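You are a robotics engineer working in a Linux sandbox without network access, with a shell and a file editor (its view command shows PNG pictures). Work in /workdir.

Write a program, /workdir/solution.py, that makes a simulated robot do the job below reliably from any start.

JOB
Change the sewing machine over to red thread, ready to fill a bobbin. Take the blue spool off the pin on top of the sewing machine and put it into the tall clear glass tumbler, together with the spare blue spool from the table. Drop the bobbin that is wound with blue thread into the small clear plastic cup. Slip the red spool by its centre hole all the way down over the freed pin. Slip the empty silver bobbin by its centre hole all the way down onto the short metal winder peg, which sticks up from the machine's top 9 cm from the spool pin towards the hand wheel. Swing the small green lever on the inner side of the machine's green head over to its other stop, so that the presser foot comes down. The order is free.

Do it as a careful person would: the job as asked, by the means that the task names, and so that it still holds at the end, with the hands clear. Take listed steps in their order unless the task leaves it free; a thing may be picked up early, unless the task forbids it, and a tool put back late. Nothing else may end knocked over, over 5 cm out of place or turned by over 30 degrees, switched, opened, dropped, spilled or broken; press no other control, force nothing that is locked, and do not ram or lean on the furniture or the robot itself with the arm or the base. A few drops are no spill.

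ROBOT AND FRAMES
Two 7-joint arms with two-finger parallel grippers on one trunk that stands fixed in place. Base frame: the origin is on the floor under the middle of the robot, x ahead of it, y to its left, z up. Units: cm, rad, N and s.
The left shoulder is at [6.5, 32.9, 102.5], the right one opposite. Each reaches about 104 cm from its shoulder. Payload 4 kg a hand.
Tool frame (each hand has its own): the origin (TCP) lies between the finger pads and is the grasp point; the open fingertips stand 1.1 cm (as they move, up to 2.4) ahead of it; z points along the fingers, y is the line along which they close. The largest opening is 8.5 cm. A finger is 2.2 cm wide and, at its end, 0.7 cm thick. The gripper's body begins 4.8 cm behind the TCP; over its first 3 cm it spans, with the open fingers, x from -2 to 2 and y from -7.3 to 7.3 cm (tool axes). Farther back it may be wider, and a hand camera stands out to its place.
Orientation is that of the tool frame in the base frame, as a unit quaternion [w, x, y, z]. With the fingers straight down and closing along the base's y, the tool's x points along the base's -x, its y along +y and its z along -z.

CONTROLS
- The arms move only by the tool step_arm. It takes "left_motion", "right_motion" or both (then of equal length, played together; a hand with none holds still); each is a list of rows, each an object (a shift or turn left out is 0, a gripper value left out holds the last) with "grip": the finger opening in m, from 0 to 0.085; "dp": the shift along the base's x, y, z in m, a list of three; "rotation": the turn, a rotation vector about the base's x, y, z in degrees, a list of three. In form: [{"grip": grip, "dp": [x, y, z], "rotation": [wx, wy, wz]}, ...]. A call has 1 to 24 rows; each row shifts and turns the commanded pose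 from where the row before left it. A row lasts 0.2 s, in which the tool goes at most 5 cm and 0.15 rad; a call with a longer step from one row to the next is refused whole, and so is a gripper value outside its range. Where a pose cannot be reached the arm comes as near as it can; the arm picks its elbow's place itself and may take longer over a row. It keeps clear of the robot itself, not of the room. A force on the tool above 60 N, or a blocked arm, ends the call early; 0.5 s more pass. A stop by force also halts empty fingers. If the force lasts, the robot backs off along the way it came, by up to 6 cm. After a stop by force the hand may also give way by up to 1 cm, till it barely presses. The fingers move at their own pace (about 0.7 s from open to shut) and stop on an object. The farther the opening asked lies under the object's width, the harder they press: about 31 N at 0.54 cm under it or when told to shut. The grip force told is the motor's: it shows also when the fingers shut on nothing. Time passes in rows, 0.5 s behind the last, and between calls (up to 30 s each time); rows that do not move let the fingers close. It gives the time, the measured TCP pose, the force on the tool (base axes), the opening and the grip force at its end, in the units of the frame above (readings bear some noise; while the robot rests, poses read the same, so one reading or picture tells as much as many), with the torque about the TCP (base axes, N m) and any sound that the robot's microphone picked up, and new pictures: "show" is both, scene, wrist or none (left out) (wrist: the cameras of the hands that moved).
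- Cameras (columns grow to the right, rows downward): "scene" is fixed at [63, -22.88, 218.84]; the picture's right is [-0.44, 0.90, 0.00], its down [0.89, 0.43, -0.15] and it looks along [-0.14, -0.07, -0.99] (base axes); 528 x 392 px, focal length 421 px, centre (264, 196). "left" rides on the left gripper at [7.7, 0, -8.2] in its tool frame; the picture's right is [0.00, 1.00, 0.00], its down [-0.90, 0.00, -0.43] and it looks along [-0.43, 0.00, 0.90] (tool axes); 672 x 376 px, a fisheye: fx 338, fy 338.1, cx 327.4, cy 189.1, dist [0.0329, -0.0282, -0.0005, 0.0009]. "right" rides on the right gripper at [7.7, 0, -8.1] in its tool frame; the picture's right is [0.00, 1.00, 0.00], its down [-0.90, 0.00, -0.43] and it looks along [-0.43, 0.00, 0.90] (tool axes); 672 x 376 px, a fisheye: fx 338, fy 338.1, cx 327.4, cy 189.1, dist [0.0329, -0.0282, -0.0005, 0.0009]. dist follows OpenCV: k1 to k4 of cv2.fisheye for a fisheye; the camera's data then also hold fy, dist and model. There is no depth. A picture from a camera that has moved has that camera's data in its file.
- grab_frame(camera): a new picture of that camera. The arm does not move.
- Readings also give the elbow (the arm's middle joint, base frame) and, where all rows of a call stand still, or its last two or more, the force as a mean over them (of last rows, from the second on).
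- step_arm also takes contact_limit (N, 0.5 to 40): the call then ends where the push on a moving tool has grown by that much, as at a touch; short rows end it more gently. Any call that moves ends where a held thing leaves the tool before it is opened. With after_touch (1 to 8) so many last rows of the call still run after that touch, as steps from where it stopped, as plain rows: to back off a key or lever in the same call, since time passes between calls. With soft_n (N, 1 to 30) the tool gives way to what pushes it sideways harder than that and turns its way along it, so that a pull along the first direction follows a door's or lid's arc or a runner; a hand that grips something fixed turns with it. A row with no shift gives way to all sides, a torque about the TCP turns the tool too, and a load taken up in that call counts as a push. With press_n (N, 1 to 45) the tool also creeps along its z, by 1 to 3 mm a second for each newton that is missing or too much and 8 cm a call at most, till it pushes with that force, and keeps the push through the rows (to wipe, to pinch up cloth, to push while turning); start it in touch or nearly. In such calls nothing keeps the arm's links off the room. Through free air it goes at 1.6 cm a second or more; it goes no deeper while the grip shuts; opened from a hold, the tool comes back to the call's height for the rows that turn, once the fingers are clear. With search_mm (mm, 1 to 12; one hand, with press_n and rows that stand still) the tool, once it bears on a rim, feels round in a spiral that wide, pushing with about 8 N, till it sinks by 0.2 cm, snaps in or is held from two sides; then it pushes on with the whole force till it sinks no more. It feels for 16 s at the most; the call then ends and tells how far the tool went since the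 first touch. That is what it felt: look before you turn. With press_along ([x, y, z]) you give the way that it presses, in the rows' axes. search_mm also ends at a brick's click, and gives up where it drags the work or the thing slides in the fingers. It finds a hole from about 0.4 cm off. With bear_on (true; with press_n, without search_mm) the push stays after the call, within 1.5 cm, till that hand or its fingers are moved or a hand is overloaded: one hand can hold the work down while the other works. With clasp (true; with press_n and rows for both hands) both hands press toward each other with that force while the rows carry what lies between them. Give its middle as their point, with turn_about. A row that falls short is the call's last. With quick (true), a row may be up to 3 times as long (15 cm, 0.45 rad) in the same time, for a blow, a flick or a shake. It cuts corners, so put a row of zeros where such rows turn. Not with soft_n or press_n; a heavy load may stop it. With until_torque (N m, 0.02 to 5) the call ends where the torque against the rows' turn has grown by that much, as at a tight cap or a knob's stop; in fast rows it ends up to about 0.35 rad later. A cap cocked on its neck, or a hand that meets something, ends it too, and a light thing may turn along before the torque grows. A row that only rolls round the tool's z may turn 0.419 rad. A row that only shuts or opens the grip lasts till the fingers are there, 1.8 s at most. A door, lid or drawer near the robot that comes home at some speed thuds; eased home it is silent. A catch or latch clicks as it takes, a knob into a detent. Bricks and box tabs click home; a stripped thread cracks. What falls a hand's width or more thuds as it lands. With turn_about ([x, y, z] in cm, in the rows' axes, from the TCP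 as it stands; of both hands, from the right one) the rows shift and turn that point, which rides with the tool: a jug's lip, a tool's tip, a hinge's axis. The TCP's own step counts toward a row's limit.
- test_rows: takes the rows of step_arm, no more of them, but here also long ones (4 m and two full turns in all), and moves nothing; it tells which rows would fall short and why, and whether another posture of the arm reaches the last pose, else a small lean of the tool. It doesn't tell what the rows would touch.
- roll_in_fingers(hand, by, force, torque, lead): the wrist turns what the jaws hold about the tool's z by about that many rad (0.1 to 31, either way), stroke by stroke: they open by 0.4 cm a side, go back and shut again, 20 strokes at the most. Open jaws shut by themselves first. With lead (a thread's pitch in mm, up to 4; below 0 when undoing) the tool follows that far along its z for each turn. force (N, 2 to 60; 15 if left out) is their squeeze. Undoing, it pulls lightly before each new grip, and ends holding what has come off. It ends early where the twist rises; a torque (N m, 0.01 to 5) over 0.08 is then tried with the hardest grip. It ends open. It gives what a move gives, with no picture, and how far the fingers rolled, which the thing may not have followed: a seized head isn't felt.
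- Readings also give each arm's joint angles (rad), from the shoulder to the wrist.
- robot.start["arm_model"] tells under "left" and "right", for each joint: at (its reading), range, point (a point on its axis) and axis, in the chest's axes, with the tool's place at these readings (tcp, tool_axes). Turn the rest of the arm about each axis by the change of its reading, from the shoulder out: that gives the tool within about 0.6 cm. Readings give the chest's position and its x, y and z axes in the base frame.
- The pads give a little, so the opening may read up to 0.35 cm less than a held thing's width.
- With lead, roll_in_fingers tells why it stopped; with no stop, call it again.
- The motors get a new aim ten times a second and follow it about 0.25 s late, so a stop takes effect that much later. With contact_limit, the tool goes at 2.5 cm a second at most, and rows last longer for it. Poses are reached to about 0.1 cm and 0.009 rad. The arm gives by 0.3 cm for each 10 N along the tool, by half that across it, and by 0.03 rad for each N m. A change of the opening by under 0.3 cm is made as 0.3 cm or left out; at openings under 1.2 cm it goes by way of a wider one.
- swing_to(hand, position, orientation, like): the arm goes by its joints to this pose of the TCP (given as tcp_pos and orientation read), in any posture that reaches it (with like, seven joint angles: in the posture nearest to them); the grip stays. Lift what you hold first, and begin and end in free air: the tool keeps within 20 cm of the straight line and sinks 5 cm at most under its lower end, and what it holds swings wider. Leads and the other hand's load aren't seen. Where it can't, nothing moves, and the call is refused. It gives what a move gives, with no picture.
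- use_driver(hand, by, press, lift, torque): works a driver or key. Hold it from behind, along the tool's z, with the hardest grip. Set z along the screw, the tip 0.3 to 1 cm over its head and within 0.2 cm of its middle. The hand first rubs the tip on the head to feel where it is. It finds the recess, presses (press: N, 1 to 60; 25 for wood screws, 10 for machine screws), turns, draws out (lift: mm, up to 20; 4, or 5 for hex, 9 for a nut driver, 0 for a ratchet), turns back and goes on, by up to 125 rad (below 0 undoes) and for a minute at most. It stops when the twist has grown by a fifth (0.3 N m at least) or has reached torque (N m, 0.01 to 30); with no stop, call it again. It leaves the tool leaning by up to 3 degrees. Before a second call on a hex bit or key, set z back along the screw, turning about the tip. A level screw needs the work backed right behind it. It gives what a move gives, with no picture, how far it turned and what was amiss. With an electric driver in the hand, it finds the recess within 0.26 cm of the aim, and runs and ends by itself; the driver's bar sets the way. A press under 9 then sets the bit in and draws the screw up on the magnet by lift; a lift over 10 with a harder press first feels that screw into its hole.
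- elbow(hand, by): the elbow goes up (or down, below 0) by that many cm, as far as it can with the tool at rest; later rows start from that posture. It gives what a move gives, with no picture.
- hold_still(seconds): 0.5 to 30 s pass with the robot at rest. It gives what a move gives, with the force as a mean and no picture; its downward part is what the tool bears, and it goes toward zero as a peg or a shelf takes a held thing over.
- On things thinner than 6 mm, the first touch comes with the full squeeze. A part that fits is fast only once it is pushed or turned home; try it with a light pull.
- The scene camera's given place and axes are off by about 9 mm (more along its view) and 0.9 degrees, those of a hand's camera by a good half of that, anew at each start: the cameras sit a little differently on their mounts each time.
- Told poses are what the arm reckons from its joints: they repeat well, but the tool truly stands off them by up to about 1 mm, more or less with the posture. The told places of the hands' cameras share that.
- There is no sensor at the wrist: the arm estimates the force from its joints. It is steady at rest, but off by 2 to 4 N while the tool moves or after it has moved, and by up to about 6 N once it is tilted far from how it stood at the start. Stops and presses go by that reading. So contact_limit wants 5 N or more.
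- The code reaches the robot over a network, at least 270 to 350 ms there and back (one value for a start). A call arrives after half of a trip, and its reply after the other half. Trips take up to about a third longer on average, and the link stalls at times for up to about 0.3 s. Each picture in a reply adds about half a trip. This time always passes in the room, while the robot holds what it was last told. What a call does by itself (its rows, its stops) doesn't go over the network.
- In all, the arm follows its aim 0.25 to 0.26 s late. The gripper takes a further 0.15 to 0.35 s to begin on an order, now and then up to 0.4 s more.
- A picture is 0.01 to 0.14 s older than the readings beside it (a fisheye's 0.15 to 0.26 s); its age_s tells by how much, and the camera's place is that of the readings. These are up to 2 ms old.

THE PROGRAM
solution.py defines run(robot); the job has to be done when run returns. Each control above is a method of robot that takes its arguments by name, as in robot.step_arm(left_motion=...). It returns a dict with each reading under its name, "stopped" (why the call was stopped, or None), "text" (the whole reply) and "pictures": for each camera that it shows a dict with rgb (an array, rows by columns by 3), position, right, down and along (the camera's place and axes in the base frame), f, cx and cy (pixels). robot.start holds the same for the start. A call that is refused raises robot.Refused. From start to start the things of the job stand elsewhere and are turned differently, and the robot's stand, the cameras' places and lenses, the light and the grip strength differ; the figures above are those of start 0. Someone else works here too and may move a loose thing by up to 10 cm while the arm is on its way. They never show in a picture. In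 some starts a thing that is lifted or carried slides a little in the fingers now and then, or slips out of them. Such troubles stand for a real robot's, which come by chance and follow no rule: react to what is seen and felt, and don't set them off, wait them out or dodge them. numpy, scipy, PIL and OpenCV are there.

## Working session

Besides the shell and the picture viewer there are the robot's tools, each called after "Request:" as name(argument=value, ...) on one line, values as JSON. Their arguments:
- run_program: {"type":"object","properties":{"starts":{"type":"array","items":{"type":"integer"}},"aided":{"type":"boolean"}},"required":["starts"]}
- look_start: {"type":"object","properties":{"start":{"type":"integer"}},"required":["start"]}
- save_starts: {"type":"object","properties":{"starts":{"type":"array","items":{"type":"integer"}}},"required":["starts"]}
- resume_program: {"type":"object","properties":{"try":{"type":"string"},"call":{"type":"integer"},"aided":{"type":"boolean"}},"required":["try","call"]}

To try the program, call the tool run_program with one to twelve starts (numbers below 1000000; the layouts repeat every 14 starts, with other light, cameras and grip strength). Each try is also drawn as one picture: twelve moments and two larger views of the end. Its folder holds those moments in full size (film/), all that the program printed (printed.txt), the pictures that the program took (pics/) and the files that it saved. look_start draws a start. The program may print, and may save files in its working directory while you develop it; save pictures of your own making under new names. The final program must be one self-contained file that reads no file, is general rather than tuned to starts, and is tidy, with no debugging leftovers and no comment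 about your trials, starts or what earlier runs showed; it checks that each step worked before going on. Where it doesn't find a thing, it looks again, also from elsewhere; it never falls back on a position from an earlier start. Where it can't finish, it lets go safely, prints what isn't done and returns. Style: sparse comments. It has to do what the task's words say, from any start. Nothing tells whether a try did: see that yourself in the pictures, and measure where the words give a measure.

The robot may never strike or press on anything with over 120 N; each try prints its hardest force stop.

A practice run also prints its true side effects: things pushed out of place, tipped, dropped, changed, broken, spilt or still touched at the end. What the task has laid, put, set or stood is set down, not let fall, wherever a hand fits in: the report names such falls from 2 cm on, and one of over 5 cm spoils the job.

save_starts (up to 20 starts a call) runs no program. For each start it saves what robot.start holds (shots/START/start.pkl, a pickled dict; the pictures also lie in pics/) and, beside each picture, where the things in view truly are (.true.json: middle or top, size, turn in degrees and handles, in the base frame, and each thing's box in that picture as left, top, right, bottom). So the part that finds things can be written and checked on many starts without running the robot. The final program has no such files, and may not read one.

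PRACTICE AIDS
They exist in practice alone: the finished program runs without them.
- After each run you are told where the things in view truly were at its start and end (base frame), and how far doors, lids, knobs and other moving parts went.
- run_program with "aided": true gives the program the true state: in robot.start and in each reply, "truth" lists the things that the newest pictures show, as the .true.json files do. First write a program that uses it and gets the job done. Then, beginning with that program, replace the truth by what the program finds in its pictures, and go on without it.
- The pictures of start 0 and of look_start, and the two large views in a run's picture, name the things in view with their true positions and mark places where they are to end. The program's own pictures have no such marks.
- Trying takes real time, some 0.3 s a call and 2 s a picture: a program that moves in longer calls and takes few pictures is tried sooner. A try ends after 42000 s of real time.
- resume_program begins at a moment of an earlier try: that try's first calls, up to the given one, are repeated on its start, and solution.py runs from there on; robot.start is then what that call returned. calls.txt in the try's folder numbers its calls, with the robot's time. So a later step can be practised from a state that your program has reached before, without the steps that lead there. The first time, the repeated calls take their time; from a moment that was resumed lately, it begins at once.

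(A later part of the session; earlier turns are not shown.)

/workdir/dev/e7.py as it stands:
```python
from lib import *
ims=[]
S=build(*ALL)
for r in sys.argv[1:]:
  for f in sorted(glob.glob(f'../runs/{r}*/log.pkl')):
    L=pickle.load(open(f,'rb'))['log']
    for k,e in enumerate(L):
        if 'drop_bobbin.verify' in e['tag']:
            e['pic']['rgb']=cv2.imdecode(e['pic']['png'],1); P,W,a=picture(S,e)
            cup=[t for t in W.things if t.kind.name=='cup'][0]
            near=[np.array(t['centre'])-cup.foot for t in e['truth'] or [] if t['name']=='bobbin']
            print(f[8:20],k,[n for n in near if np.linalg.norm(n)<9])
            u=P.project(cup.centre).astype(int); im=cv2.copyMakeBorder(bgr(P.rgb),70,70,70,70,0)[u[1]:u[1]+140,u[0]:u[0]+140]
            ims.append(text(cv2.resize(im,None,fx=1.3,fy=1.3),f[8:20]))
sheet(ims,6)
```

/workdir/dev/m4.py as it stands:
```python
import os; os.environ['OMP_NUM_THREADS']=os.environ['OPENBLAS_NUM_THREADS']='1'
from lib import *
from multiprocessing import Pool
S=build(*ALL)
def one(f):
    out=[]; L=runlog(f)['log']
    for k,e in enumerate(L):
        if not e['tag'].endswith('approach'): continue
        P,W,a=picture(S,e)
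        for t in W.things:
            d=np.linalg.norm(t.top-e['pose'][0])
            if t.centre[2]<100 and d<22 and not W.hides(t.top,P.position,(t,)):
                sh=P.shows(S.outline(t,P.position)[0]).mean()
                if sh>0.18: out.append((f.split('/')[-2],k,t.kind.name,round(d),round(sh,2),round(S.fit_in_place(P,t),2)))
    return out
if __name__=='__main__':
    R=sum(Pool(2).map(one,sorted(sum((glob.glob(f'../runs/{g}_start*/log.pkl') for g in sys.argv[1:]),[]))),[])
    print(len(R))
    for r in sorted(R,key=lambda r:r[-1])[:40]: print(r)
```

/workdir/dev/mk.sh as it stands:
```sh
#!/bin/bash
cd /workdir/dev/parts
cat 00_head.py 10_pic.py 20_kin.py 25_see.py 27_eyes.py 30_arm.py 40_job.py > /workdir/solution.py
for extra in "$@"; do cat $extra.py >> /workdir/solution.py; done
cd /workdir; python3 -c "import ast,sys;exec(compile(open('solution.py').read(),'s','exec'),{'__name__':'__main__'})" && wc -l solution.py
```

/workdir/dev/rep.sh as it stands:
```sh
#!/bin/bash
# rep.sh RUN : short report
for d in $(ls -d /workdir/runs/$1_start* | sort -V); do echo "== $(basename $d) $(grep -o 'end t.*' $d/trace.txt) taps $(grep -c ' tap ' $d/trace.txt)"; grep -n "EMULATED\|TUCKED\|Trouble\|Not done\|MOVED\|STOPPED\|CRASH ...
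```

Request:
run_program(starts=[1039,1040,1041,1042,1043,1044,1045,1046,1047,1048,1049,1050])

```text
start 1039: the program ran to its end; ended at 594 s after 359 calls; force stops 0; side effects: none; picture: runs/056_start1039/film.png
truly, at the start (base frame, cm): thread spool middle [27.0, -87.0, 111.5], turned 90.0 degrees; tumbler middle [39.8, -59.8, 84.6], turned -176.0 degrees; thread spool middle [56.9, -56.0, 82.5], turned -73.0 degrees; bobbin middle [63.3, -66.1, 80.6], turned 96.0 degrees; dosing cup middle [65.4, -59.0, 82.6], turned 169.0 degrees; thread spool middle [19.8, -51.7, 82.5], turned 80.0 degrees; spool pin top [27.0, -87.0, 109.1], turned 180.0 degrees; bobbin middle [36.2, -52.8, 80.6], turned -55.0 degrees; bobbin winder top [18.5, -85.0, 109.4], turned 180.0 degrees; presser foot lever middle [39.7, -79.1, 97.7], turned to 50.0 degrees (shut 0.0, open 50.0); sewing machine speed dial middle [17.5, -76.9, 99.0], turned to 55.0 degrees (shut 0.0, open 110.0); sewing machine hand wheel middle [9.6, -85.0, 102.5], turned to -0.0 degrees (shut 0.0, open 360.0); bobbin winder slider middle [21.8, -82.1, 109.8], slid to 0.0 (shut 0.0, open 2.0); bobbin winder spindle middle [18.5, -85.0, 109.7], turned to 0.0 degrees (shut 0.0, open 360.0); sewing machine power switch middle [14.5, -76.9, 90.5], turned to -0.0 degrees (shut 0.0, open 50.0); thimble middle [5.0, -55.0, 81.0], turned 90.0 degrees
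truly, at the end (base frame, cm): thread spool middle [41.0, -60.8, 83.7], turned 124.0 degrees; tumbler middle [39.8, -59.8, 84.6], turned -176.0 degrees; thread spool middle [38.7, -58.7, 83.7], turned -30.0 degrees; bobbin middle [66.0, -59.4, 81.0], turned 111.0 degrees; dosing cup middle [65.4, -59.0, 82.6], turned 169.0 degrees; thread spool middle [27.0, -87.0, 111.5], turned 161.0 degrees; spool pin top [27.0, -87.0, 109.1], turned -180.0 degrees; bobbin middle [18.5, -85.0, 110.0], turned 46.0 degrees; bobbin winder top [18.5, -85.0, 109.4], turned 171.0 degrees; presser foot lever middle [39.7, -79.2, 96.0], turned to -0.0 degrees (shut 0.0, open 50.0); sewing machine speed dial middle [17.5, -76.9, 99.0], turned to 55.0 degrees (shut 0.0, open 110.0); sewing machine hand wheel middle [9.6, -85.0, 102.5], turned to 0.0 degrees (shut 0.0, open 360.0); bobbin winder slider middle [21.8, -82.1, 109.8], slid to 0.0 (shut 0.0, open 2.0); bobbin winder spindle middle [18.5, -85.0, 109.7], turned to -8.9 degrees (shut 0.0, open 360.0); sewing machine power switch middle [14.5, -76.9, 90.5], turned to -0.0 degrees (shut 0.0, open 50.0); thimble middle [5.0, -55.0, 81.0], turned 90.0 degrees
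truly, parts that move: presser foot lever turns from 0 (shut) to 50 (open) degrees: 50 at the start, -0 to 50 on the way, -0 at the end; sewing machine speed dial turns from 0 (shut) to 110 (open) degrees: 55 at the start, 55 to 55 on the way, 55 at the end; sewing machine hand wheel turns from 0 (shut) to 360 (open) degrees: -0 at the start, -0 to -0 on the way, 0 at the end; bobbin winder slider slides from 0 (shut) to 20 (open) mm: 0 at the start, 0 to 0 on the way, 0 at the end; bobbin winder spindle turns from 0 (shut) to 360 (open) degrees: 0 at the start, -9.1 to 0 on the way, -8.9 at the end; sewing machine power switch turns from 0 (shut) to 50 (open) degrees: -0 at the start, -0 to -0 on the way, -0 at the end; sewing machine run button slides from 0 (shut) to 3 (open) mm: -0 at the start, -0 to -0 on the way, -0 at the end; bobbin cover slides from 0 (shut) to 36 (open) mm: 0 at the start, 0 to 0 on the way, 0 at the end

start 1040: the program ran to its end; ended at 387 s after 245 calls; force stops 0; side effects: none; picture: runs/056_start1040/film.png
truly, at the start (base frame, cm): thread spool middle [47.0, -57.0, 111.5], turned 90.0 degrees; tumbler middle [63.7, -22.8, 84.6], turned 169.0 degrees; thread spool middle [72.0, -24.5, 82.5], turned 80.0 degrees; bobbin middle [83.9, -26.7, 80.6], turned -144.0 degrees; dosing cup middle [88.2, -43.0, 82.6], turned -64.0 degrees; thread spool middle [44.2, -22.6, 82.5], turned -134.0 degrees; spool pin top [47.0, -57.0, 109.1], turned 180.0 degrees; bobbin middle [50.0, -29.4, 80.6], turned 167.0 degrees; bobbin winder top [38.5, -55.0, 109.4], turned 180.0 degrees; presser foot lever middle [59.7, -49.1, 97.7], turned to 50.0 degrees (shut 0.0, open 50.0); sewing machine hand wheel middle [29.6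, -55.0, 102.5], turned to -0.0 degrees (shut 0.0, open 360.0); sewing machine plug middle [25.0, -83.7, 100.0], turned -180.0 degrees; bobbin winder spindle middle [38.5, -55.0, 109.7], turned to 0.0 degrees (shut 0.0, open 360.0); bobbin winder slider middle [41.8, -52.1, 109.8], slid to 0.0 (shut 0.0, open 2.0); sewing machine speed dial middle [37.5, -46.9, 99.0], turned to 55.0 degrees (shut 0.0, open 110.0); sewing machine cord middle [28.2, -76.4, 84.1]
truly, at the end (base frame, cm): thread spool middle [65.1, -23.6, 83.7], turned 99.0 degrees; tumbler middle [63.7, -22.8, 84.6], turned 169.0 degrees; thread spool middle [62.5, -22.0, 83.7], turned 85.0 degrees; bobbin middle [89.0, -42.4, 81.0], turned -129.0 degrees; dosing cup middle [88.2, -43.0, 82.6], turned -64.0 degrees; thread spool middle [47.0, -57.0, 111.5], turned -139.0 degrees; spool pin top [47.0, -57.0, 109.1], turned -180.0 degrees; bobbin middle [38.5, -55.0, 110.0], turned 121.0 degrees; bobbin winder top [38.5, -55.0, 109.4], turned 179.0 degrees; presser foot lever middle [59.7, -49.2, 96.0], turned to -0.0 degrees (shut 0.0, open 50.0); sewing machine hand wheel middle [29.6, -55.0, 102.5], turned to 0.0 degrees (shut 0.0, open 360.0); sewing machine plug middle [25.0, -83.7, 100.0], turned -180.0 degrees; bobbin winder slider middle [41.8, -52.1, 109.8], slid to 0.0 (shut 0.0, open 2.0); sewing machine speed dial middle [37.5, -46.9, 99.0], turned to 55.0 degrees (shut 0.0, open 110.0); sewing machine cord middle [28.2, -76.4, 84.1]; thread spool middle [41.1, -81.6, 130.5], turned -169.0 degrees
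truly, parts that move: presser foot lever turns from 0 (shut) to 50 (open) degrees: 50 at the start, -0 to 50 on the way, -0 at the end; sewing machine hand wheel turns from 0 (shut) to 360 (open) degrees: -0 at the start, -0 to -0 on the way, 0 at the end; bobbin winder spindle turns from 0 (shut) to 360 (open) degrees: 0 at the start, -1 to 0 on the way, -1 at the end; bobbin winder slider slides from 0 (shut) to 20 (open) mm: 0 at the start, 0 to 0 on the way, 0 at the end; sewing machine speed dial turns from 0 (shut) to 110 (open) degrees: 55 at the start, 55 to 55 on the way, 55 at the end; sewing machine power switch turns from 0 (shut) to 50 (open) degrees: -0 at the start, -0 to -0 on the way, -0 at the end; sewing machine run button slides from 0 (shut) to 3 (open) mm: -0 at the start, -0 to -0 on the way, -0 at the end; bobbin cover slides from 0 (shut) to 36 (open) mm: 0 at the start, 0 to 0 on the way, 0 at the end

start 1041: the program ran to its end; ended at 431 s after 268 calls; force stops 0; side effects: none; picture: runs/056_start1041/film.png
truly, at the start (base frame, cm): thread spool middle [73.5, -56.6, 111.5], turned 135.0 degrees; tumbler middle [69.7, -11.7, 84.6], turned 48.0 degrees; thread spool middle [72.6, -19.3, 82.5], turned -156.0 degrees; bobbin middle [79.7, -16.2, 80.6], turned -67.0 degrees; dosing cup middle [80.4, -7.4, 82.6], turned -106.0 degrees; thread spool middle [52.8, -36.8, 82.5], turned -9.0 degrees; spool pin top [73.5, -56.6, 109.1], turned -135.0 degrees; bobbin middle [56.9, -28.5, 80.6], turned 72.0 degrees; bobbin winder top [66.1, -61.2, 109.4], turned -135.0 degrees; presser foot lever middle [76.9, -42.0, 97.7], turned to 50.0 degrees (shut 0.0, open 50.0); sewing machine speed dial middle [59.6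, -56.1, 99.0], turned to 55.0 degrees (shut 0.0, open 110.0); thimble middle [35.4, -49.5, 81.0], turned 135.0 degrees; bobbin winder slider middle [66.4, -56.8, 109.8], slid to 0.0 (shut 0.0, open 2.0); bobbin winder spindle middle [66.1, -61.2, 109.7], turned to 0.0 degrees (shut 0.0, open 360.0); sewing machine hand wheel middle [59.8, -67.5, 102.5], turned to -0.0 degrees (shut 0.0, open 360.0)
truly, at the end (base frame, cm): thread spool middle [69.9, -10.1, 83.7], turned -129.0 degrees; tumbler middle [69.7, -11.7, 84.6], turned 48.0 degrees; thread spool middle [69.4, -13.2, 83.7], turned -166.0 degrees; bobbin middle [80.5, -7.6, 81.0], turned -27.0 degrees; dosing cup middle [80.4, -7.4, 82.6], turned -106.0 degrees; thread spool middle [73.5, -56.6, 111.5], turned -57.0 degrees; spool pin top [73.5, -56.6, 109.1], turned -135.0 degrees; bobbin middle [66.1, -61.2, 110.0], turned 31.0 degrees; bobbin winder top [66.1, -61.2, 109.4], turned -138.0 degrees; presser foot lever middle [77.0, -42.1, 96.0], turned to -0.0 degrees (shut 0.0, open 50.0); sewing machine speed dial middle [59.6, -56.1, 99.0], turned to 55.0 degrees (shut 0.0, open 110.0); thimble middle [35.4, -49.5, 81.0], turned 135.0 degrees; bobbin winder slider middle [66.4, -56.8, 109.8], slid to 0.0 (shut 0.0, open 2.0); sewing machine power switch middle [57.6, -58.3, 90.5], turned to -0.0 degrees (shut 0.0, open 50.0); sewing machine hand wheel middle [59.8, -67.5, 102.5], turned to -0.0 degrees (shut 0.0, open 360.0)
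truly, parts that move: presser foot lever turns from 0 (shut) to 50 (open) degrees: 50 at the start, -0 to 50 on the way, -0 at the end; sewing machine speed dial turns from 0 (shut) to 110 (open) degrees: 55 at the start, 55 to 55 on the way, 55 at the end; bobbin winder slider slides from 0 (shut) to 20 (open) mm: 0 at the start, 0 to 0 on the way, 0 at the end; bobbin winder spindle turns from 0 (shut) to 360 (open) degrees: 0 at the start, -2.9 to 1.6 on the way, -2.9 at the end; sewing machine hand wheel turns from 0 (shut) to 360 (open) degrees: -0 at the start, -0 to -0 on the way, -0 at the end; sewing machine run button slides from 0 (shut) to 3 (open) mm: -0 at the start, -0 to -0 on the way, -0 at the end; sewing machine power switch turns from 0 (shut) to 50 (open) degrees: -0 at the start, -0 to -0 on the way, -0 at the end; bobbin cover slides from 0 (shut) to 36 (open) mm: 0 at the start, 0 to 0 on the way, 0 at the end

start 1042: the program ran to its end; ended at 425 s after 263 calls; force stops 0; side effects: none; picture: runs/056_start1042/film.png
truly, at the start (base frame, cm): thread spool middle [87.0, 27.0, 111.5], turned 180.0 degrees; tumbler middle [53.0, 40.7, 84.6], turned 85.0 degrees; thread spool middle [62.7, 58.5, 82.5], turned 3.0 degrees; bobbin middle [66.8, 65.1, 80.6], turned 83.0 degrees; dosing cup middle [73.1, 67.9, 82.6], turned -119.0 degrees; thread spool middle [58.6, 26.8, 82.5], turned -163.0 degrees; spool pin top [87.0, 27.0, 109.1], turned -90.0 degrees; bobbin middle [59.1, 33.7, 80.6], turned -144.0 degrees; bobbin winder top [85.0, 18.5, 109.4], turned -90.0 degrees; presser foot lever middle [79.1, 39.7, 97.7], turned to 50.0 degrees (shut 0.0, open 50.0); sewing machine speed dial middle [76.9, 17.5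, 99.0], turned to 55.0 degrees (shut 0.0, open 110.0)
truly, at the end (base frame, cm): thread spool middle [54.2, 41.4, 83.7], turned -140.0 degrees; tumbler middle [53.0, 40.7, 84.6], turned 87.0 degrees; thread spool middle [51.5, 39.8, 83.7], turned -7.0 degrees; bobbin middle [73.1, 67.6, 81.0], turned 95.0 degrees; dosing cup middle [73.1, 67.9, 82.6], turned -119.0 degrees; thread spool middle [87.0, 27.0, 111.5], turned 167.0 degrees; spool pin top [87.0, 27.0, 109.1], turned -90.0 degrees; bobbin middle [85.0, 18.5, 110.0], turned 151.0 degrees; bobbin winder top [85.0, 18.5, 109.4], turned -66.0 degrees; presser foot lever middle [79.2, 39.7, 96.0], turned to -0.0 degrees (shut 0.0, open 50.0); sewing machine speed dial middle [76.9, 17.5, 99.0], turned to 55.0 degrees (shut 0.0, open 110.0); sewing machine run button middle [78.1, 46.0, 98.5], slid to -0.0 (shut 0.0, open 0.3)
truly, parts that move: presser foot lever turns from 0 (shut) to 50 (open) degrees: 50 at the start, -0 to 50 on the way, -0 at the end; sewing machine speed dial turns from 0 (shut) to 110 (open) degrees: 55 at the start, 55 to 55 on the way, 55 at the end; sewing machine run button slides from 0 (shut) to 3 (open) mm: -0 at the start, -0 to -0 on the way, -0 at the end; bobbin winder slider slides from 0 (shut) to 20 (open) mm: 0 at the start, 0 to 0 on the way, 0 at the end; bobbin winder spindle turns from 0 (shut) to 360 (open) degrees: 0 at the start, -0.3 to 24.6 on the way, 24.1 at the end; sewing machine hand wheel turns from 0 (shut) to 360 (open) degrees: -0 at the start, -0 to -0 on the way, 0 at the end; sewing machine power switch turns from 0 (shut) to 50 (open) degrees: -0 at the start, -0 to -0 on the way, -0 at the end; needle drawer slides from 0 (shut) to 336 (open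) mm: 0 at the start, 0 to 0 on the way, 0 at the end

start 1043: the program ran to its end; ended at 441 s after 261 calls; force stops 0; side effects: none; picture: runs/056_start1043/film.png
truly, at the start (base frame, cm): thread spool middle [46.0, 77.1, 111.5], turned -135.0 degrees; tumbler middle [13.9, 66.4, 84.6], turned 39.0 degrees; thread spool middle [8.3, 75.0, 82.5], turned -147.0 degrees; bobbin middle [4.7, 84.6, 80.6], turned -107.0 degrees; dosing cup middle [-1.8, 75.0, 82.6], turned 14.0 degrees; thread spool middle [24.5, 56.7, 82.5], turned 173.0 degrees; spool pin top [46.0, 77.1, 109.1], turned -45.0 degrees; bobbin middle [16.8, 56.4, 80.6], turned 165.0 degrees; bobbin winder top [50.6, 69.6, 109.4], turned -45.0 degrees; presser foot lever middle [31.4, 80.5, 97.7], turned to 50.0 degrees (shut 0.0, open 50.0); sewing machine run button middle [26.3, 84.2, 98.5], slid to -0.0 (shut 0.0, open 0.3); bobbin winder slider middle [46.2, 69.9, 109.8], slid to 0.0 (shut 0.0, open 2.0); sewing machine speed dial middle [45.5, 63.2, 99.0], turned to 55.0 degrees (shut 0.0, open 110.0); bobbin cover middle [26.7, 84.0, 87.6], slid to 0.0 (shut 0.0, open 3.6); sewing machine middle [35.2, 79.0, 96.7], turned -45.0 degrees; bobbin winder spindle middle [50.6, 69.6, 109.7], turned to 0.0 degrees (shut 0.0, open 360.0)
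truly, at the end (base frame, cm): thread spool middle [12.8, 65.3, 83.7], turned 35.0 degrees; tumbler middle [13.9, 66.4, 84.6], turned 39.0 degrees; thread spool middle [14.9, 67.4, 83.7], turned -162.0 degrees; bobbin middle [-1.9, 75.0, 81.0], turned -137.0 degrees; dosing cup middle [-1.8, 75.0, 82.6], turned 14.0 degrees; thread spool middle [46.0, 77.1, 111.5], turned 123.0 degrees; spool pin top [46.0, 77.1, 109.1], turned -45.0 degrees; bobbin middle [50.6, 69.7, 110.0], turned -150.0 degrees; bobbin winder top [50.6, 69.7, 109.4], turned -46.0 degrees; presser foot lever middle [31.5, 80.6, 96.0], turned to -0.0 degrees (shut 0.0, open 50.0); sewing machine run button middle [26.3, 84.2, 98.5], slid to -0.0 (shut 0.0, open 0.3); bobbin winder slider middle [46.2, 69.9, 109.8], slid to 0.0 (shut 0.0, open 2.0); sewing machine speed dial middle [45.5, 63.2, 99.0], turned to 55.0 degrees (shut 0.0, open 110.0); sewing machine middle [35.2, 79.0, 96.7], turned -45.0 degrees; bobbin winder spindle middle [50.6, 69.7, 109.7], turned to -1.0 degrees (shut 0.0, open 360.0); sewing machine power switch middle [47.7, 61.1, 90.5], turned to -0.0 degrees (shut 0.0, open 50.0)
truly, parts that move: presser foot lever turns from 0 (shut) to 50 (open) degrees: 50 at the start, -0 to 50 on the way, -0 at the end; sewing machine run button slides from 0 (shut) to 3 (open) mm: -0 at the start, -0 to -0 on the way, -0 at the end; bobbin winder slider slides from 0 (shut) to 20 (open) mm: 0 at the start, 0 to 0 on the way, 0 at the end; sewing machine speed dial turns from 0 (shut) to 110 (open) degrees: 55 at the start, 55 to 55 on the way, 55 at the end; bobbin cover slides from 0 (shut) to 36 (open) mm: 0 at the start, 0 to 0 on the way, 0 at the end; bobbin winder spindle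 turns from 0 (shut) to 360 (open) degrees: 0 at the start, -1 to 0.1 on the way, -1 at the end; sewing machine hand wheel turns from 0 (shut) to 360 (open) degrees: -0 at the start, -0 to -0 on the way, 0 at the end; sewing machine power switch turns from 0 (shut) to 50 (open) degrees: -0 at the start, -0 to -0 on the way, -0 at the end

start 1044: the program ran to its end; ended at 420 s after 245 calls; force stops 0; side effects: none; picture: runs/056_start1044/film.png
truly, at the start (base frame, cm): thread spool middle [12.0, -92.0, 111.5], turned 90.0 degrees; tumbler middle [29.2, -58.9, 84.6], turned 178.0 degrees; thread spool middle [40.1, -63.0, 82.5], turned -115.0 degrees; bobbin middle [45.0, -68.3, 80.6], turned -1.0 degrees; dosing cup middle [52.4, -68.5, 82.6], turned 57.0 degrees; thread spool middle [10.5, -64.2, 82.5], turned 152.0 degrees; spool pin top [12.0, -92.0, 109.1], turned 180.0 degrees; bobbin middle [19.2, -62.3, 80.6], turned -15.0 degrees; bobbin winder top [3.5, -90.0, 109.4], turned 180.0 degrees; presser foot lever middle [24.7, -84.1, 97.7], turned to 50.0 degrees (shut 0.0, open 50.0); bobbin winder slider middle [6.8, -87.1, 109.8], slid to 0.0 (shut 0.0, open 2.0); sewing machine speed dial middle [2.5, -81.9, 99.0], turned to 55.0 degrees (shut 0.0, open 110.0); bobbin winder spindle middle [3.5, -90.0, 109.7], turned to 0.0 degrees (shut 0.0, open 360.0); sewing machine hand wheel middle [-5.4, -90.0, 102.5], turned to -0.0 degrees (shut 0.0, open 360.0); sewing machine power switch middle [-0.5, -81.9, 90.5], turned to -0.0 degrees (shut 0.0, open 50.0); sewing machine middle [21.0, -85.8, 96.7], turned 180.0 degrees
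truly, at the end (base frame, cm): thread spool middle [29.3, -60.5, 83.7], turned 95.0 degrees; tumbler middle [29.2, -58.9, 84.6], turned 178.0 degrees; thread spool middle [29.3, -57.3, 83.7], turned -149.0 degrees; bobbin middle [52.3, -68.5, 81.0], turned 17.0 degrees; dosing cup middle [52.4, -68.5, 82.6], turned 57.0 degrees; thread spool middle [12.0, -92.0, 111.5], turned -163.0 degrees; spool pin top [12.0, -92.0, 109.1], turned 180.0 degrees; bobbin middle [3.5, -90.0, 110.0], turned -104.0 degrees; bobbin winder top [3.5, -90.0, 109.4], turned 180.0 degrees; presser foot lever middle [24.7, -84.2, 96.0], turned to -0.0 degrees (shut 0.0, open 50.0); bobbin winder slider middle [6.8, -87.1, 109.8], slid to 0.0 (shut 0.0, open 2.0); sewing machine speed dial middle [2.5, -81.9, 99.0], turned to 55.0 degrees (shut 0.0, open 110.0); bobbin winder spindle middle [3.5, -90.0, 109.7], turned to -0.3 degrees (shut 0.0, open 360.0); sewing machine hand wheel middle [-5.4, -90.0, 102.5], turned to -0.0 degrees (shut 0.0, open 360.0); sewing machine power switch middle [-0.5, -81.9, 90.5], turned to -0.0 degrees (shut 0.0, open 50.0); sewing machine middle [21.0, -85.7, 96.7], turned 180.0 degrees
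truly, parts that move: presser foot lever turns from 0 (shut) to 50 (open) degrees: 50 at the start, -0 to 50 on the way, -0 at the end; bobbin winder slider slides from 0 (shut) to 20 (open) mm: 0 at the start, 0 to 0 on the way, 0 at the end; sewing machine speed dial turns from 0 (shut) to 110 (open) degrees: 55 at the start, 55 to 55 on the way, 55 at the end; bobbin winder spindle turns from 0 (shut) to 360 (open) degrees: 0 at the start, -0.3 to 0.2 on the way, -0.3 at the end; sewing machine hand wheel turns from 0 (shut) to 360 (open) degrees: -0 at the start, -0 to -0 on the way, -0 at the end; sewing machine power switch turns from 0 (shut) to 50 (open) degrees: -0 at the start, -0 to -0 on the way, -0 at the end; sewing machine run button slides from 0 (shut) to 3 (open) mm: -0 at the start, -0 to -0 on the way, -0 at the end; bobbin cover slides from 0 (shut) to 36 (open) mm: 0 at the start, 0 to 0 on the way, 0 at the end

start 1045: the program ran to its end; ended at 399 s after 255 calls; force stops 0; side effects: none; picture: runs/056_start1045/film.png
truly, at the start (base frame, cm): thread spool middle [57.0, -57.0, 111.5], turned 90.0 degrees; tumbler middle [67.5, -25.2, 84.6], turned 85.0 degrees; thread spool middle [82.1, -20.3, 82.5], turned -95.0 degrees; bobbin middle [91.1, -32.7, 80.6], turned 154.0 degrees; dosing cup middle [93.5, -24.2, 82.6], turned 66.0 degrees; thread spool middle [57.6, -34.5, 82.5], turned -27.0 degrees; spool pin top [57.0, -57.0, 109.1], turned 180.0 degrees; bobbin middle [60.5, -27.0, 80.6], turned 9.0 degrees; bobbin winder top [48.5, -55.0, 109.4], turned 180.0 degrees; presser foot lever middle [69.7, -49.1, 97.7], turned to 50.0 degrees (shut 0.0, open 50.0); sewing machine hand wheel middle [39.6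, -55.0, 102.5], turned to -0.0 degrees (shut 0.0, open 360.0); sewing machine plug middle [35.0, -83.7, 100.0], turned -180.0 degrees; bobbin winder spindle middle [48.5, -55.0, 109.7], turned to 0.0 degrees (shut 0.0, open 360.0); bobbin winder slider middle [51.8, -52.1, 109.8], slid to 0.0 (shut 0.0, open 2.0); sewing machine cord middle [38.2, -76.4, 84.1]; sewing machine speed dial middle [47.5, -46.9, 99.0], turned to 55.0 degrees (shut 0.0, open 110.0)
truly, at the end (base frame, cm): thread spool middle [68.5, -26.3, 83.7], turned 70.0 degrees; tumbler middle [67.5, -25.2, 84.6], turned 85.0 degrees; thread spool middle [66.4, -24.1, 83.7], turned -135.0 degrees; bobbin middle [93.0, -24.8, 81.0], turned 167.0 degrees; dosing cup middle [93.5, -24.2, 82.6], turned 66.0 degrees; thread spool middle [57.0, -57.0, 111.5], turned -24.0 degrees; spool pin top [57.0, -57.0, 109.1], turned 180.0 degrees; bobbin middle [48.5, -55.0, 110.0], turned 0.0 degrees; bobbin winder top [48.5, -55.0, 109.4], turned -151.0 degrees; presser foot lever middle [69.7, -49.2, 96.0], turned to -0.0 degrees (shut 0.0, open 50.0); sewing machine hand wheel middle [39.6, -55.0, 102.5], turned to 0.0 degrees (shut 0.0, open 360.0); sewing machine plug middle [35.0, -83.7, 100.0], turned -180.0 degrees; bobbin winder slider middle [51.8, -52.1, 109.8], slid to 0.0 (shut 0.0, open 2.0); sewing machine cord middle [38.2, -76.4, 84.1]; sewing machine speed dial middle [47.5, -46.9, 99.0], turned to 55.0 degrees (shut 0.0, open 110.0); sewing machine power switch middle [44.5, -46.9, 90.5], turned to -0.0 degrees (shut 0.0, open 50.0)
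truly, parts that move: presser foot lever turns from 0 (shut) to 50 (open) degrees: 50 at the start, -0 to 50 on the way, -0 at the end; sewing machine hand wheel turns from 0 (shut) to 360 (open) degrees: -0 at the start, -0 to -0 on the way, 0 at the end; bobbin winder spindle turns from 0 (shut) to 360 (open) degrees: 0 at the start, 0 to 29.2 on the way, 29.2 at the end; bobbin winder slider slides from 0 (shut) to 20 (open) mm: 0 at the start, 0 to 0 on the way, 0 at the end; sewing machine speed dial turns from 0 (shut) to 110 (open) degrees: 55 at the start, 55 to 55 on the way, 55 at the end; sewing machine power switch turns from 0 (shut) to 50 (open) degrees: -0 at the start, -0 to -0 on the way, -0 at the end; needle drawer slides from 0 (shut) to 336 (open) mm: 0 at the start, 0 to 0 on the way, 0 at the end; sewing machine run button slides from 0 (shut) to 3 (open) mm: -0 at the start, -0 to -0 on the way, -0 at the end

start 1046: the program ran to its end; ended at 452 s after 262 calls; force stops 0; side effects: none; picture: runs/056_start1046/film.png
truly, at the start (base frame, cm): thread spool middle [80.6, -14.1, 111.5], turned 135.0 degrees; tumbler middle [68.7, 15.4, 84.6], turned 153.0 degrees; thread spool middle [76.5, 30.8, 82.5], turned -54.0 degrees; bobbin middle [88.4, 29.4, 80.6], turned -130.0 degrees; dosing cup middle [99.0, 26.2, 82.6], turned 51.0 degrees; thread spool middle [51.5, 3.0, 82.5], turned -108.0 degrees; spool pin top [80.6, -14.1, 109.1], turned -135.0 degrees; bobbin middle [63.6, 5.6, 80.6], turned -4.0 degrees; bobbin winder top [73.2, -18.7, 109.4], turned -135.0 degrees; presser foot lever middle [84.0, 0.4, 97.7], turned to 50.0 degrees (shut 0.0, open 50.0); sewing machine hand wheel middle [66.9, -25.1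, 102.5], turned to -0.0 degrees (shut 0.0, open 360.0); sewing machine speed dial middle [66.7, -13.7, 99.0], turned to 55.0 degrees (shut 0.0, open 110.0); bobbin winder spindle middle [73.2, -18.7, 109.7], turned to 0.0 degrees (shut 0.0, open 360.0); sewing machine power switch middle [64.6, -15.8, 90.5], turned to -0.0 degrees (shut 0.0, open 50.0); bobbin winder slider middle [73.5, -14.4, 109.8], slid to 0.0 (shut 0.0, open 2.0); thimble middle [42.4, -7.1, 81.0], turned 135.0 degrees
truly, at the end (base frame, cm): thread spool middle [68.6, 13.8, 83.7], turned -154.0 degrees; tumbler middle [68.6, 15.3, 84.6], turned 155.0 degrees; thread spool middle [67.8, 16.6, 83.7], turned -45.0 degrees; bobbin middle [99.8, 25.4, 81.3], turned -12.0 degrees; dosing cup middle [99.0, 26.1, 82.6], turned 50.0 degrees; thread spool middle [80.6, -14.1, 111.5], turned -177.0 degrees; spool pin top [80.6, -14.1, 109.1], turned -135.0 degrees; bobbin middle [73.2, -18.7, 110.0], turned -31.0 degrees; bobbin winder top [73.2, -18.7, 109.4], turned -157.0 degrees; presser foot lever middle [84.1, 0.4, 96.0], turned to -0.0 degrees (shut 0.0, open 50.0); sewing machine hand wheel middle [66.9, -25.1, 102.5], turned to -0.0 degrees (shut 0.0, open 360.0); sewing machine speed dial middle [66.7, -13.7, 99.0], turned to 55.0 degrees (shut 0.0, open 110.0); bobbin winder spindle middle [73.2, -18.7, 109.7], turned to -21.5 degrees (shut 0.0, open 360.0); sewing machine power switch middle [64.6, -15.8, 90.5], turned to -0.0 degrees (shut 0.0, open 50.0); bobbin winder slider middle [73.5, -14.4, 109.8], slid to 0.0 (shut 0.0, open 2.0); thimble middle [42.4, -7.1, 81.0], turned 135.0 degrees
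truly, parts that move: presser foot lever turns from 0 (shut) to 50 (open) degrees: 50 at the start, -0 to 50 on the way, -0 at the end; sewing machine hand wheel turns from 0 (shut) to 360 (open) degrees: -0 at the start, -0 to -0 on the way, -0 at the end; sewing machine speed dial turns from 0 (shut) to 110 (open) degrees: 55 at the start, 55 to 55 on the way, 55 at the end; bobbin winder spindle turns from 0 (shut) to 360 (open) degrees: 0 at the start, -22 to 1.6 on the way, -21.5 at the end; sewing machine power switch turns from 0 (shut) to 50 (open) degrees: -0 at the start, -0 to -0 on the way, -0 at the end; bobbin winder slider slides from 0 (shut) to 20 (open) mm: 0 at the start, 0 to 0 on the way, 0 at the end; needle drawer slides from 0 (shut) to 336 (open) mm: 0 at the start, 0 to 0 on the way, 0 at the end; sewing machine run button slides from 0 (shut) to 3 (open) mm: -0 at the start, -0 to -0 on the way, -0 at the end

start 1047: the program ran to its end; ended at 441 s after 262 calls; force stops 0; side effects: none; picture: runs/056_start1047/film.png
truly, at the start (base frame, cm): thread spool middle [73.5, -14.1, 111.5], turned 135.0 degrees; tumbler middle [71.7, 33.9, 84.6], turned -149.0 degrees; thread spool middle [73.6, 21.6, 82.5], turned -148.0 degrees; bobbin middle [81.5, 25.7, 80.6], turned -144.0 degrees; dosing cup middle [85.8, 33.9, 82.6], turned -71.0 degrees; thread spool middle [48.3, 8.8, 82.5], turned -40.0 degrees; spool pin top [73.5, -14.1, 109.1], turned -135.0 degrees; bobbin middle [58.8, 10.7, 80.6], turned 119.0 degrees; bobbin winder top [66.1, -18.7, 109.4], turned -135.0 degrees; presser foot lever middle [76.9, 0.4, 97.7], turned to 50.0 degrees (shut 0.0, open 50.0); sewing machine hand wheel middle [59.8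, -25.1, 102.5], turned to -0.0 degrees (shut 0.0, open 360.0); bobbin winder spindle middle [66.1, -18.7, 109.7], turned to 0.0 degrees (shut 0.0, open 360.0); sewing machine speed dial middle [59.6, -13.7, 99.0], turned to 55.0 degrees (shut 0.0, open 110.0); bobbin winder slider middle [66.4, -14.4, 109.8], slid to 0.0 (shut 0.0, open 2.0); sewing machine power switch middle [57.6, -15.8, 90.5], turned to -0.0 degrees (shut 0.0, open 50.0); thimble middle [35.4, -7.1, 81.0], turned 135.0 degrees
truly, at the end (base frame, cm): thread spool middle [72.4, 32.6, 83.7], turned 124.0 degrees; tumbler middle [71.7, 33.9, 84.6], turned -150.0 degrees; thread spool middle [70.7, 35.3, 83.7], turned -143.0 degrees; bobbin middle [86.0, 33.8, 81.3], turned 125.0 degrees; dosing cup middle [85.9, 33.9, 82.6], turned -71.0 degrees; thread spool middle [73.5, -14.2, 111.5], turned 15.0 degrees; spool pin top [73.5, -14.1, 109.1], turned -135.0 degrees; bobbin middle [66.1, -18.8, 110.0], turned 106.0 degrees; bobbin winder top [66.1, -18.7, 109.4], turned -145.0 degrees; presser foot lever middle [77.0, 0.4, 96.0], turned to -0.0 degrees (shut 0.0, open 50.0); sewing machine hand wheel middle [59.8, -25.1, 102.5], turned to 0.0 degrees (shut 0.0, open 360.0); bobbin winder spindle middle [66.1, -18.7, 109.7], turned to -10.0 degrees (shut 0.0, open 360.0); sewing machine speed dial middle [59.6, -13.7, 99.0], turned to 55.0 degrees (shut 0.0, open 110.0); bobbin winder slider middle [66.4, -14.4, 109.8], slid to 0.0 (shut 0.0, open 2.0); sewing machine power switch middle [57.6, -15.8, 90.5], turned to -0.0 degrees (shut 0.0, open 50.0); thimble middle [35.4, -7.1, 81.0], turned 135.0 degrees
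truly, parts that move: presser foot lever turns from 0 (shut) to 50 (open) degrees: 50 at the start, -0 to 50 on the way, -0 at the end; sewing machine hand wheel turns from 0 (shut) to 360 (open) degrees: -0 at the start, -0 to -0 on the way, 0 at the end; bobbin winder spindle turns from 0 (shut) to 360 (open) degrees: 0 at the start, -10 to 0 on the way, -10 at the end; sewing machine speed dial turns from 0 (shut) to 110 (open) degrees: 55 at the start, 55 to 55 on the way, 55 at the end; bobbin winder slider slides from 0 (shut) to 20 (open) mm: 0 at the start, 0 to 0 on the way, 0 at the end; sewing machine power switch turns from 0 (shut) to 50 (open) degrees: -0 at the start, -0 to -0 on the way, -0 at the end; sewing machine run button slides from 0 (shut) to 3 (open) mm: -0 at the start, -0 to -0 on the way, -0 at the end; bobbin cover slides from 0 (shut) to 36 (open) mm: 0 at the start, 0 to 0 on the way, 0 at the end

start 1048: the program ran to its end; ended at 463 s after 285 calls; force stops 0; side effects: none; picture: runs/056_start1048/film.png
truly, at the start (base frame, cm): thread spool middle [47.0, -57.0, 111.5], turned 90.0 degrees; tumbler middle [60.5, -25.3, 84.6], turned 138.0 degrees; thread spool middle [74.6, -29.0, 82.5], turned -88.0 degrees; bobbin middle [78.9, -32.8, 80.6], turned 112.0 degrees; dosing cup middle [86.8, -39.4, 82.6], turned 63.0 degrees; thread spool middle [40.7, -26.5, 82.5], turned -130.0 degrees; spool pin top [47.0, -57.0, 109.1], turned 180.0 degrees; bobbin middle [49.0, -33.7, 80.6], turned 115.0 degrees; bobbin winder top [38.5, -55.0, 109.4], turned 180.0 degrees; presser foot lever middle [59.7, -49.1, 97.7], turned to 50.0 degrees (shut 0.0, open 50.0); sewing machine hand wheel middle [29.6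, -55.0, 102.5], turned to -0.0 degrees (shut 0.0, open 360.0); sewing machine plug middle [25.0, -83.7, 100.0], turned -180.0 degrees; bobbin winder spindle middle [38.5, -55.0, 109.7], turned to 0.0 degrees (shut 0.0, open 360.0); bobbin winder slider middle [41.8, -52.1, 109.8], slid to 0.0 (shut 0.0, open 2.0); sewing machine speed dial middle [37.5, -46.9, 99.0], turned to 55.0 degrees (shut 0.0, open 110.0); sewing machine cord middle [28.2, -76.4, 84.1]
truly, at the end (base frame, cm): thread spool middle [61.3, -26.7, 83.7], turned 103.0 degrees; tumbler middle [60.5, -25.2, 84.6], turned 138.0 degrees; thread spool middle [59.7, -23.8, 83.7], turned -112.0 degrees; bobbin middle [87.9, -39.8, 81.0], turned 23.0 degrees; dosing cup middle [86.8, -39.5, 82.6], turned 63.0 degrees; thread spool middle [47.0, -57.1, 111.5], turned -180.0 degrees; spool pin top [47.0, -57.0, 109.1], turned -180.0 degrees; bobbin middle [38.5, -55.0, 110.0], turned 76.0 degrees; bobbin winder top [38.5, -55.0, 109.4], turned 158.0 degrees; presser foot lever middle [59.7, -49.2, 96.0], turned to -0.0 degrees (shut 0.0, open 50.0); sewing machine hand wheel middle [29.6, -55.0, 102.5], turned to 0.0 degrees (shut 0.0, open 360.0); sewing machine plug middle [25.0, -83.7, 100.0], turned -180.0 degrees; bobbin winder slider middle [41.8, -52.1, 109.8], slid to 0.0 (shut 0.0, open 2.0); sewing machine speed dial middle [37.5, -46.9, 99.0], turned to 55.0 degrees (shut 0.0, open 110.0); sewing machine cord middle [28.2, -76.4, 84.1]; sewing machine power switch middle [34.5, -46.9, 90.5], turned to -0.0 degrees (shut 0.0, open 50.0)
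truly, parts that move: presser foot lever turns from 0 (shut) to 50 (open) degrees: 50 at the start, -0 to 50 on the way, -0 at the end; sewing machine hand wheel turns from 0 (shut) to 360 (open) degrees: -0 at the start, -0 to -0 on the way, 0 at the end; bobbin winder spindle turns from 0 (shut) to 360 (open) degrees: 0 at the start, -26.3 to 0.1 on the way, -22.2 at the end; bobbin winder slider slides from 0 (shut) to 20 (open) mm: 0 at the start, 0 to 0 on the way, 0 at the end; sewing machine speed dial turns from 0 (shut) to 110 (open) degrees: 55 at the start, 55 to 55 on the way, 55 at the end; sewing machine power switch turns from 0 (shut) to 50 (open) degrees: -0 at the start, -0 to -0 on the way, -0 at the end; needle drawer slides from 0 (shut) to 336 (open) mm: 0 at the start, 0 to 0 on the way, 0 at the end; sewing machine run button slides from 0 (shut) to 3 (open) mm: -0 at the start, -0 to -0 on the way, -0 at the end

start 1049: the program ran to its end; ended at 486 s after 267 calls; force stops 0; side effects: none; picture: runs/056_start1049/film.png
truly, at the start (base frame, cm): thread spool middle [87.7, -21.2, 111.5], turned 135.0 degrees; tumbler middle [75.9, 14.1, 84.6], turned 149.0 degrees; thread spool middle [85.5, 18.6, 82.5], turned 148.0 degrees; bobbin middle [97.6, 19.4, 80.6], turned -147.0 degrees; dosing cup middle [89.9, 27.0, 82.6], turned -93.0 degrees; thread spool middle [61.8, -2.7, 82.5], turned 63.0 degrees; spool pin top [87.7, -21.2, 109.1], turned -135.0 degrees; bobbin middle [72.8, -1.0, 80.6], turned -108.0 degrees; bobbin winder top [80.3, -25.8, 109.4], turned -135.0 degrees; presser foot lever middle [91.1, -6.6, 97.7], turned to 50.0 degrees (shut 0.0, open 50.0); sewing machine hand wheel middle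 [73.9, -32.1, 102.5], turned to -0.0 degrees (shut 0.0, open 360.0); sewing machine speed dial middle [73.8, -20.8, 99.0], turned to 55.0 degrees (shut 0.0, open 110.0); bobbin winder spindle middle [80.3, -25.8, 109.7], turned to 0.0 degrees (shut 0.0, open 360.0); sewing machine power switch middle [71.7, -22.9, 90.5], turned to -0.0 degrees (shut 0.0, open 50.0); bobbin winder slider middle [80.5, -21.4, 109.8], slid to 0.0 (shut 0.0, open 2.0); thimble middle [49.5, -14.1, 81.0], turned 135.0 degrees
truly, at the end (base frame, cm): thread spool middle [76.9, 14.7, 83.7], turned 138.0 degrees; tumbler middle [75.8, 14.1, 84.6], turned 151.0 degrees; thread spool middle [74.1, 13.7, 83.7], turned 154.0 degrees; bobbin middle [90.0, 26.9, 81.0], turned -149.0 degrees; dosing cup middle [89.9, 27.0, 82.6], turned -93.0 degrees; thread spool middle [87.7, -21.2, 111.5], turned 64.0 degrees; spool pin top [87.7, -21.2, 109.1], turned -135.0 degrees; bobbin middle [80.3, -25.8, 110.0], turned -136.0 degrees; bobbin winder top [80.3, -25.8, 109.4], turned -166.0 degrees; presser foot lever middle [91.2, -6.7, 96.0], turned to -0.0 degrees (shut 0.0, open 50.0); sewing machine hand wheel middle [73.9, -32.1, 102.5], turned to -0.0 degrees (shut 0.0, open 360.0); sewing machine speed dial middle [73.8, -20.8, 99.0], turned to 55.0 degrees (shut 0.0, open 110.0); bobbin winder spindle middle [80.3, -25.8, 109.7], turned to -31.4 degrees (shut 0.0, open 360.0); sewing machine power switch middle [71.7, -22.9, 90.5], turned to -0.0 degrees (shut 0.0, open 50.0); bobbin winder slider middle [80.5, -21.4, 109.8], slid to 0.0 (shut 0.0, open 2.0); thimble middle [49.5, -14.1, 81.0], turned 135.0 degrees
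truly, parts that move: presser foot lever turns from 0 (shut) to 50 (open) degrees: 50 at the start, -0 to 50 on the way, -0 at the end; sewing machine hand wheel turns from 0 (shut) to 360 (open) degrees: -0 at the start, -0 to -0 on the way, -0 at the end; sewing machine speed dial turns from 0 (shut) to 110 (open) degrees: 55 at the start, 55 to 55 on the way, 55 at the end; bobbin winder spindle turns from 0 (shut) to 360 (open) degrees: 0 at the start, -32.1 to 0 on the way, -31.4 at the end; sewing machine power switch turns from 0 (shut) to 50 (open) degrees: -0 at the start, -0 to -0 on the way, -0 at the end; bobbin winder slider slides from 0 (shut) to 20 (open) mm: 0 at the start, 0 to 0 on the way, 0 at the end; needle drawer slides from 0 (shut) to 336 (open) mm: 0 at the start, 0 to 0 on the way, 0 at the end; sewing machine run button slides from 0 (shut) to 3 (open) mm: -0 at the start, -0 to -0 on the way, -0 at the end

start 1050: the program ran to its end; ended at 434 s after 256 calls; force stops 0; side effects: none; picture: runs/056_start1050/film.png
truly, at the start (base frame, cm): thread spool middle [52.0, -52.0, 111.5], turned 90.0 degrees; tumbler middle [88.9, -18.0, 84.6], turned 84.0 degrees; thread spool middle [78.2, -22.9, 82.5], turned -9.0 degrees; bobbin middle [85.1, -26.9, 80.6], turned -78.0 degrees; dosing cup middle [93.6, -37.4, 82.6], turned -104.0 degrees; thread spool middle [46.3, -19.3, 82.5], turned 103.0 degrees; spool pin top [52.0, -52.0, 109.1], turned 180.0 degrees; bobbin middle [57.9, -20.8, 80.6], turned 95.0 degrees; bobbin winder top [43.5, -50.0, 109.4], turned 180.0 degrees; presser foot lever middle [64.7, -44.1, 97.7], turned to 50.0 degrees (shut 0.0, open 50.0); sewing machine plug middle [30.0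, -78.7, 100.0], turned -180.0 degrees; sewing machine hand wheel middle [34.6, -50.0, 102.5], turned to -0.0 degrees (shut 0.0, open 360.0); bobbin winder spindle middle [43.5, -50.0, 109.7], turned to 0.0 degrees (shut 0.0, open 360.0); sewing machine cord middle [33.2, -71.4, 84.1]; bobbin winder slider middle [46.8, -47.1, 109.8], slid to 0.0 (shut 0.0, open 2.0); thread spool middle [46.1, -76.6, 130.5], turned -169.0 degrees
truly, at the end (base frame, cm): thread spool middle [90.5, -18.2, 83.7], turned 160.0 degrees; tumbler middle [88.9, -18.0, 84.6], turned 84.0 degrees; thread spool middle [87.5, -18.0, 83.7], turned 31.0 degrees; dosing cup middle [93.6, -37.4, 82.6], turned -104.0 degrees; thread spool middle [52.0, -52.0, 111.5], turned 97.0 degrees; spool pin top [52.0, -52.0, 109.1], turned -180.0 degrees; bobbin middle [43.5, -50.0, 110.0], turned 60.0 degrees; bobbin winder top [43.5, -50.0, 109.4], turned 154.0 degrees; presser foot lever middle [64.7, -44.2, 96.0], turned to -0.0 degrees (shut 0.0, open 50.0); sewing machine plug middle [30.0, -78.7, 100.0], turned -180.0 degrees; sewing machine hand wheel middle [34.6, -50.0, 102.5], turned to -0.0 degrees (shut 0.0, open 360.0); bobbin winder spindle middle [43.5, -50.0, 109.7], turned to -26.0 degrees (shut 0.0, open 360.0); sewing machine cord middle [33.2, -71.4, 84.1]; bobbin winder slider middle [46.8, -47.1, 109.8], slid to 0.0 (shut 0.0, open 2.0); thread spool middle [46.1, -76.6, 130.5], turned -169.0 degrees; thread spool middle [37.8, -76.6, 140.5], turned -170.0 degrees
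truly, parts that move: presser foot lever turns from 0 (shut) to 50 (open) degrees: 50 at the start, -0 to 50 on the way, -0 at the end; sewing machine hand wheel turns from 0 (shut) to 360 (open) degrees: -0 at the start, -0 to -0 on the way, -0 at the end; bobbin winder spindle turns from 0 (shut) to 360 (open) degrees: 0 at the start, -26.1 to 3.5 on the way, -26 at the end; bobbin winder slider slides from 0 (shut) to 20 (open) mm: 0 at the start, 0 to 0 on the way, 0 at the end; sewing machine speed dial turns from 0 (shut) to 110 (open) degrees: 55 at the start, 55 to 55 on the way, 55 at the end; sewing machine power switch turns from 0 (shut) to 50 (open) degrees: -0 at the start, -0 to -0 on the way, -0 at the end; needle drawer slides from 0 (shut) to 336 (open) mm: 0 at the start, 0 to 0 on the way, 0 at the end; sewing machine run button slides from 0 (shut) to 3 (open) mm: -0 at the start, -0 to -0 on the way, -0 at the end
```

```bash
cd /workdir; dev/rep.sh 056 | cut -c1-130
```

```text
== 056_start1039 end t 594.1 taps 4
158:Trouble: the way keeps changing
188:Trouble: the way keeps changing
== 056_start1040 end t 386.8 taps 4
== 056_start1041 end t 430.7 taps 4
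134:shift_aside blue bobbin   t 304.9
== 056_start1042 end t 424.8 taps 4
49:   STOPPED stopped in row 5 (left hand): the held thing left the tool; the commanded pose is now the measured one t 135.6
50:Trouble: the blue spool left the fingers
52:lose blue spool t 135.6
== 056_start1043 end t 440.5 taps 5
106:   STOPPED stopped in row 13 (left hand): the held thing left the tool; the commanded pose is now the measured one t 286.9
107:   SOUND heard: thud t 286.9
108:Trouble: the empty bobbin left the fingers
110:lose empty bobbin t 286.9
== 056_start1044 end t 420.1 taps 4
== 056_start1045 end t 399.1 taps 6
== 056_start1046 end t 451.9 taps 4
33:   MOVED blue spool [-5.3  -6.95  0.  ]
== 056_start1047 end t 440.5 taps 7
== 056_start1048 end t 462.5 taps 8
71:   STOPPED stopped in row 9 (right hand): the held thing left the tool; the commanded pose is now the measured one t 194.1
72:Trouble: the red spool left the fingers
74:lose red spool t 194.1
78:shift_aside red spool   t 201.1
== 056_start1049 end t 486.0 taps 4
== 056_start1050 end t 433.7 taps 23
```

```bash
cd /workdir; sed -n 134,147p runs/056_start1039/trace.txt | grep -v choose | cut -c1-130; cd dev; python m4.py 056 | head -12; python e7.py 056 >/dev/null; ./mk.sh 90_dev t_spin
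```

```text
  [38] t342 fetch.pick.approach r cpu0.2: cup blue_bobbin yaw 44.9
  [39] t346 fetch.pick.approach r cpu0.3: blue_bobbin yaw 44.9
    reach right az 30 q [-1.42  0.78 -0.92  1.37 -0.07  0.99  1.3 ] cpu0.1
  [40] t352 approach.search.view r cpu0.3: blue_bobbin cup yaw 44.9
    reach right az 40 q [-0.81  0.95 -0.58  0.77  0.31  1.44  1.14] cpu0.4
  [41] t358 fetch.pick.approach r cpu0.2: cup blue_bobbin yaw 44.9
  [42] t362 fetch.pick.approach r cpu0.3: blue_bobbin yaw 44.9
    reach right az 30 q [-1.42  0.78 -0.92  1.38 -0.07  0.98  1.31] cpu0.1
  [43] t368 approach.search.view r cpu0.3: blue_bobbin cup yaw 44.9
    reach right az 40 q [-0.81  0.96 -0.58  0.75  0.3   1.45  1.14] cpu0.4
  [44] t375 fetch.pick.approach r cpu0.2: cup blue_bobbin yaw 44.9
  [45] t379 fetch.pick.approach r cpu0.3: blue_bobbin yaw 44.9
    reach right az 30 q [-1.42  0.79 -0.93  1.37 -0.07  0.99  1.3 ] cpu0.1
  [46] t385 approach.search.view r cpu0.3: blue_bobbin cup yaw 44.9
401
('056_start1045', 25, 'red spool', 3, np.float64(1.0), 0.15)
('056_start1046', 15, 'blue spool', 5, np.float64(1.0), 0.19)
('056_start1039', 48, 'cup', 8, np.float64(0.85), 0.21)
('056_start1039', 60, 'cup', 8, np.float64(0.85), 0.22)
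('056_start1039', 63, 'cup', 8, np.float64(0.85), 0.22)
('056_start1039', 42, 'cup', 8, np.float64(0.85), 0.23)
('056_start1039', 45, 'cup', 8, np.float64(0.83), 0.23)
('056_start1039', 51, 'cup', 8, np.float64(0.85), 0.23)
('056_start1039', 54, 'cup', 8, np.float64(0.85), 0.23)
('056_start1039', 39, 'cup', 8, np.float64(0.85), 0.25)
('056_start1039', 66, 'cup', 7, np.float64(0.85), 0.25)
2115 solution.py
```

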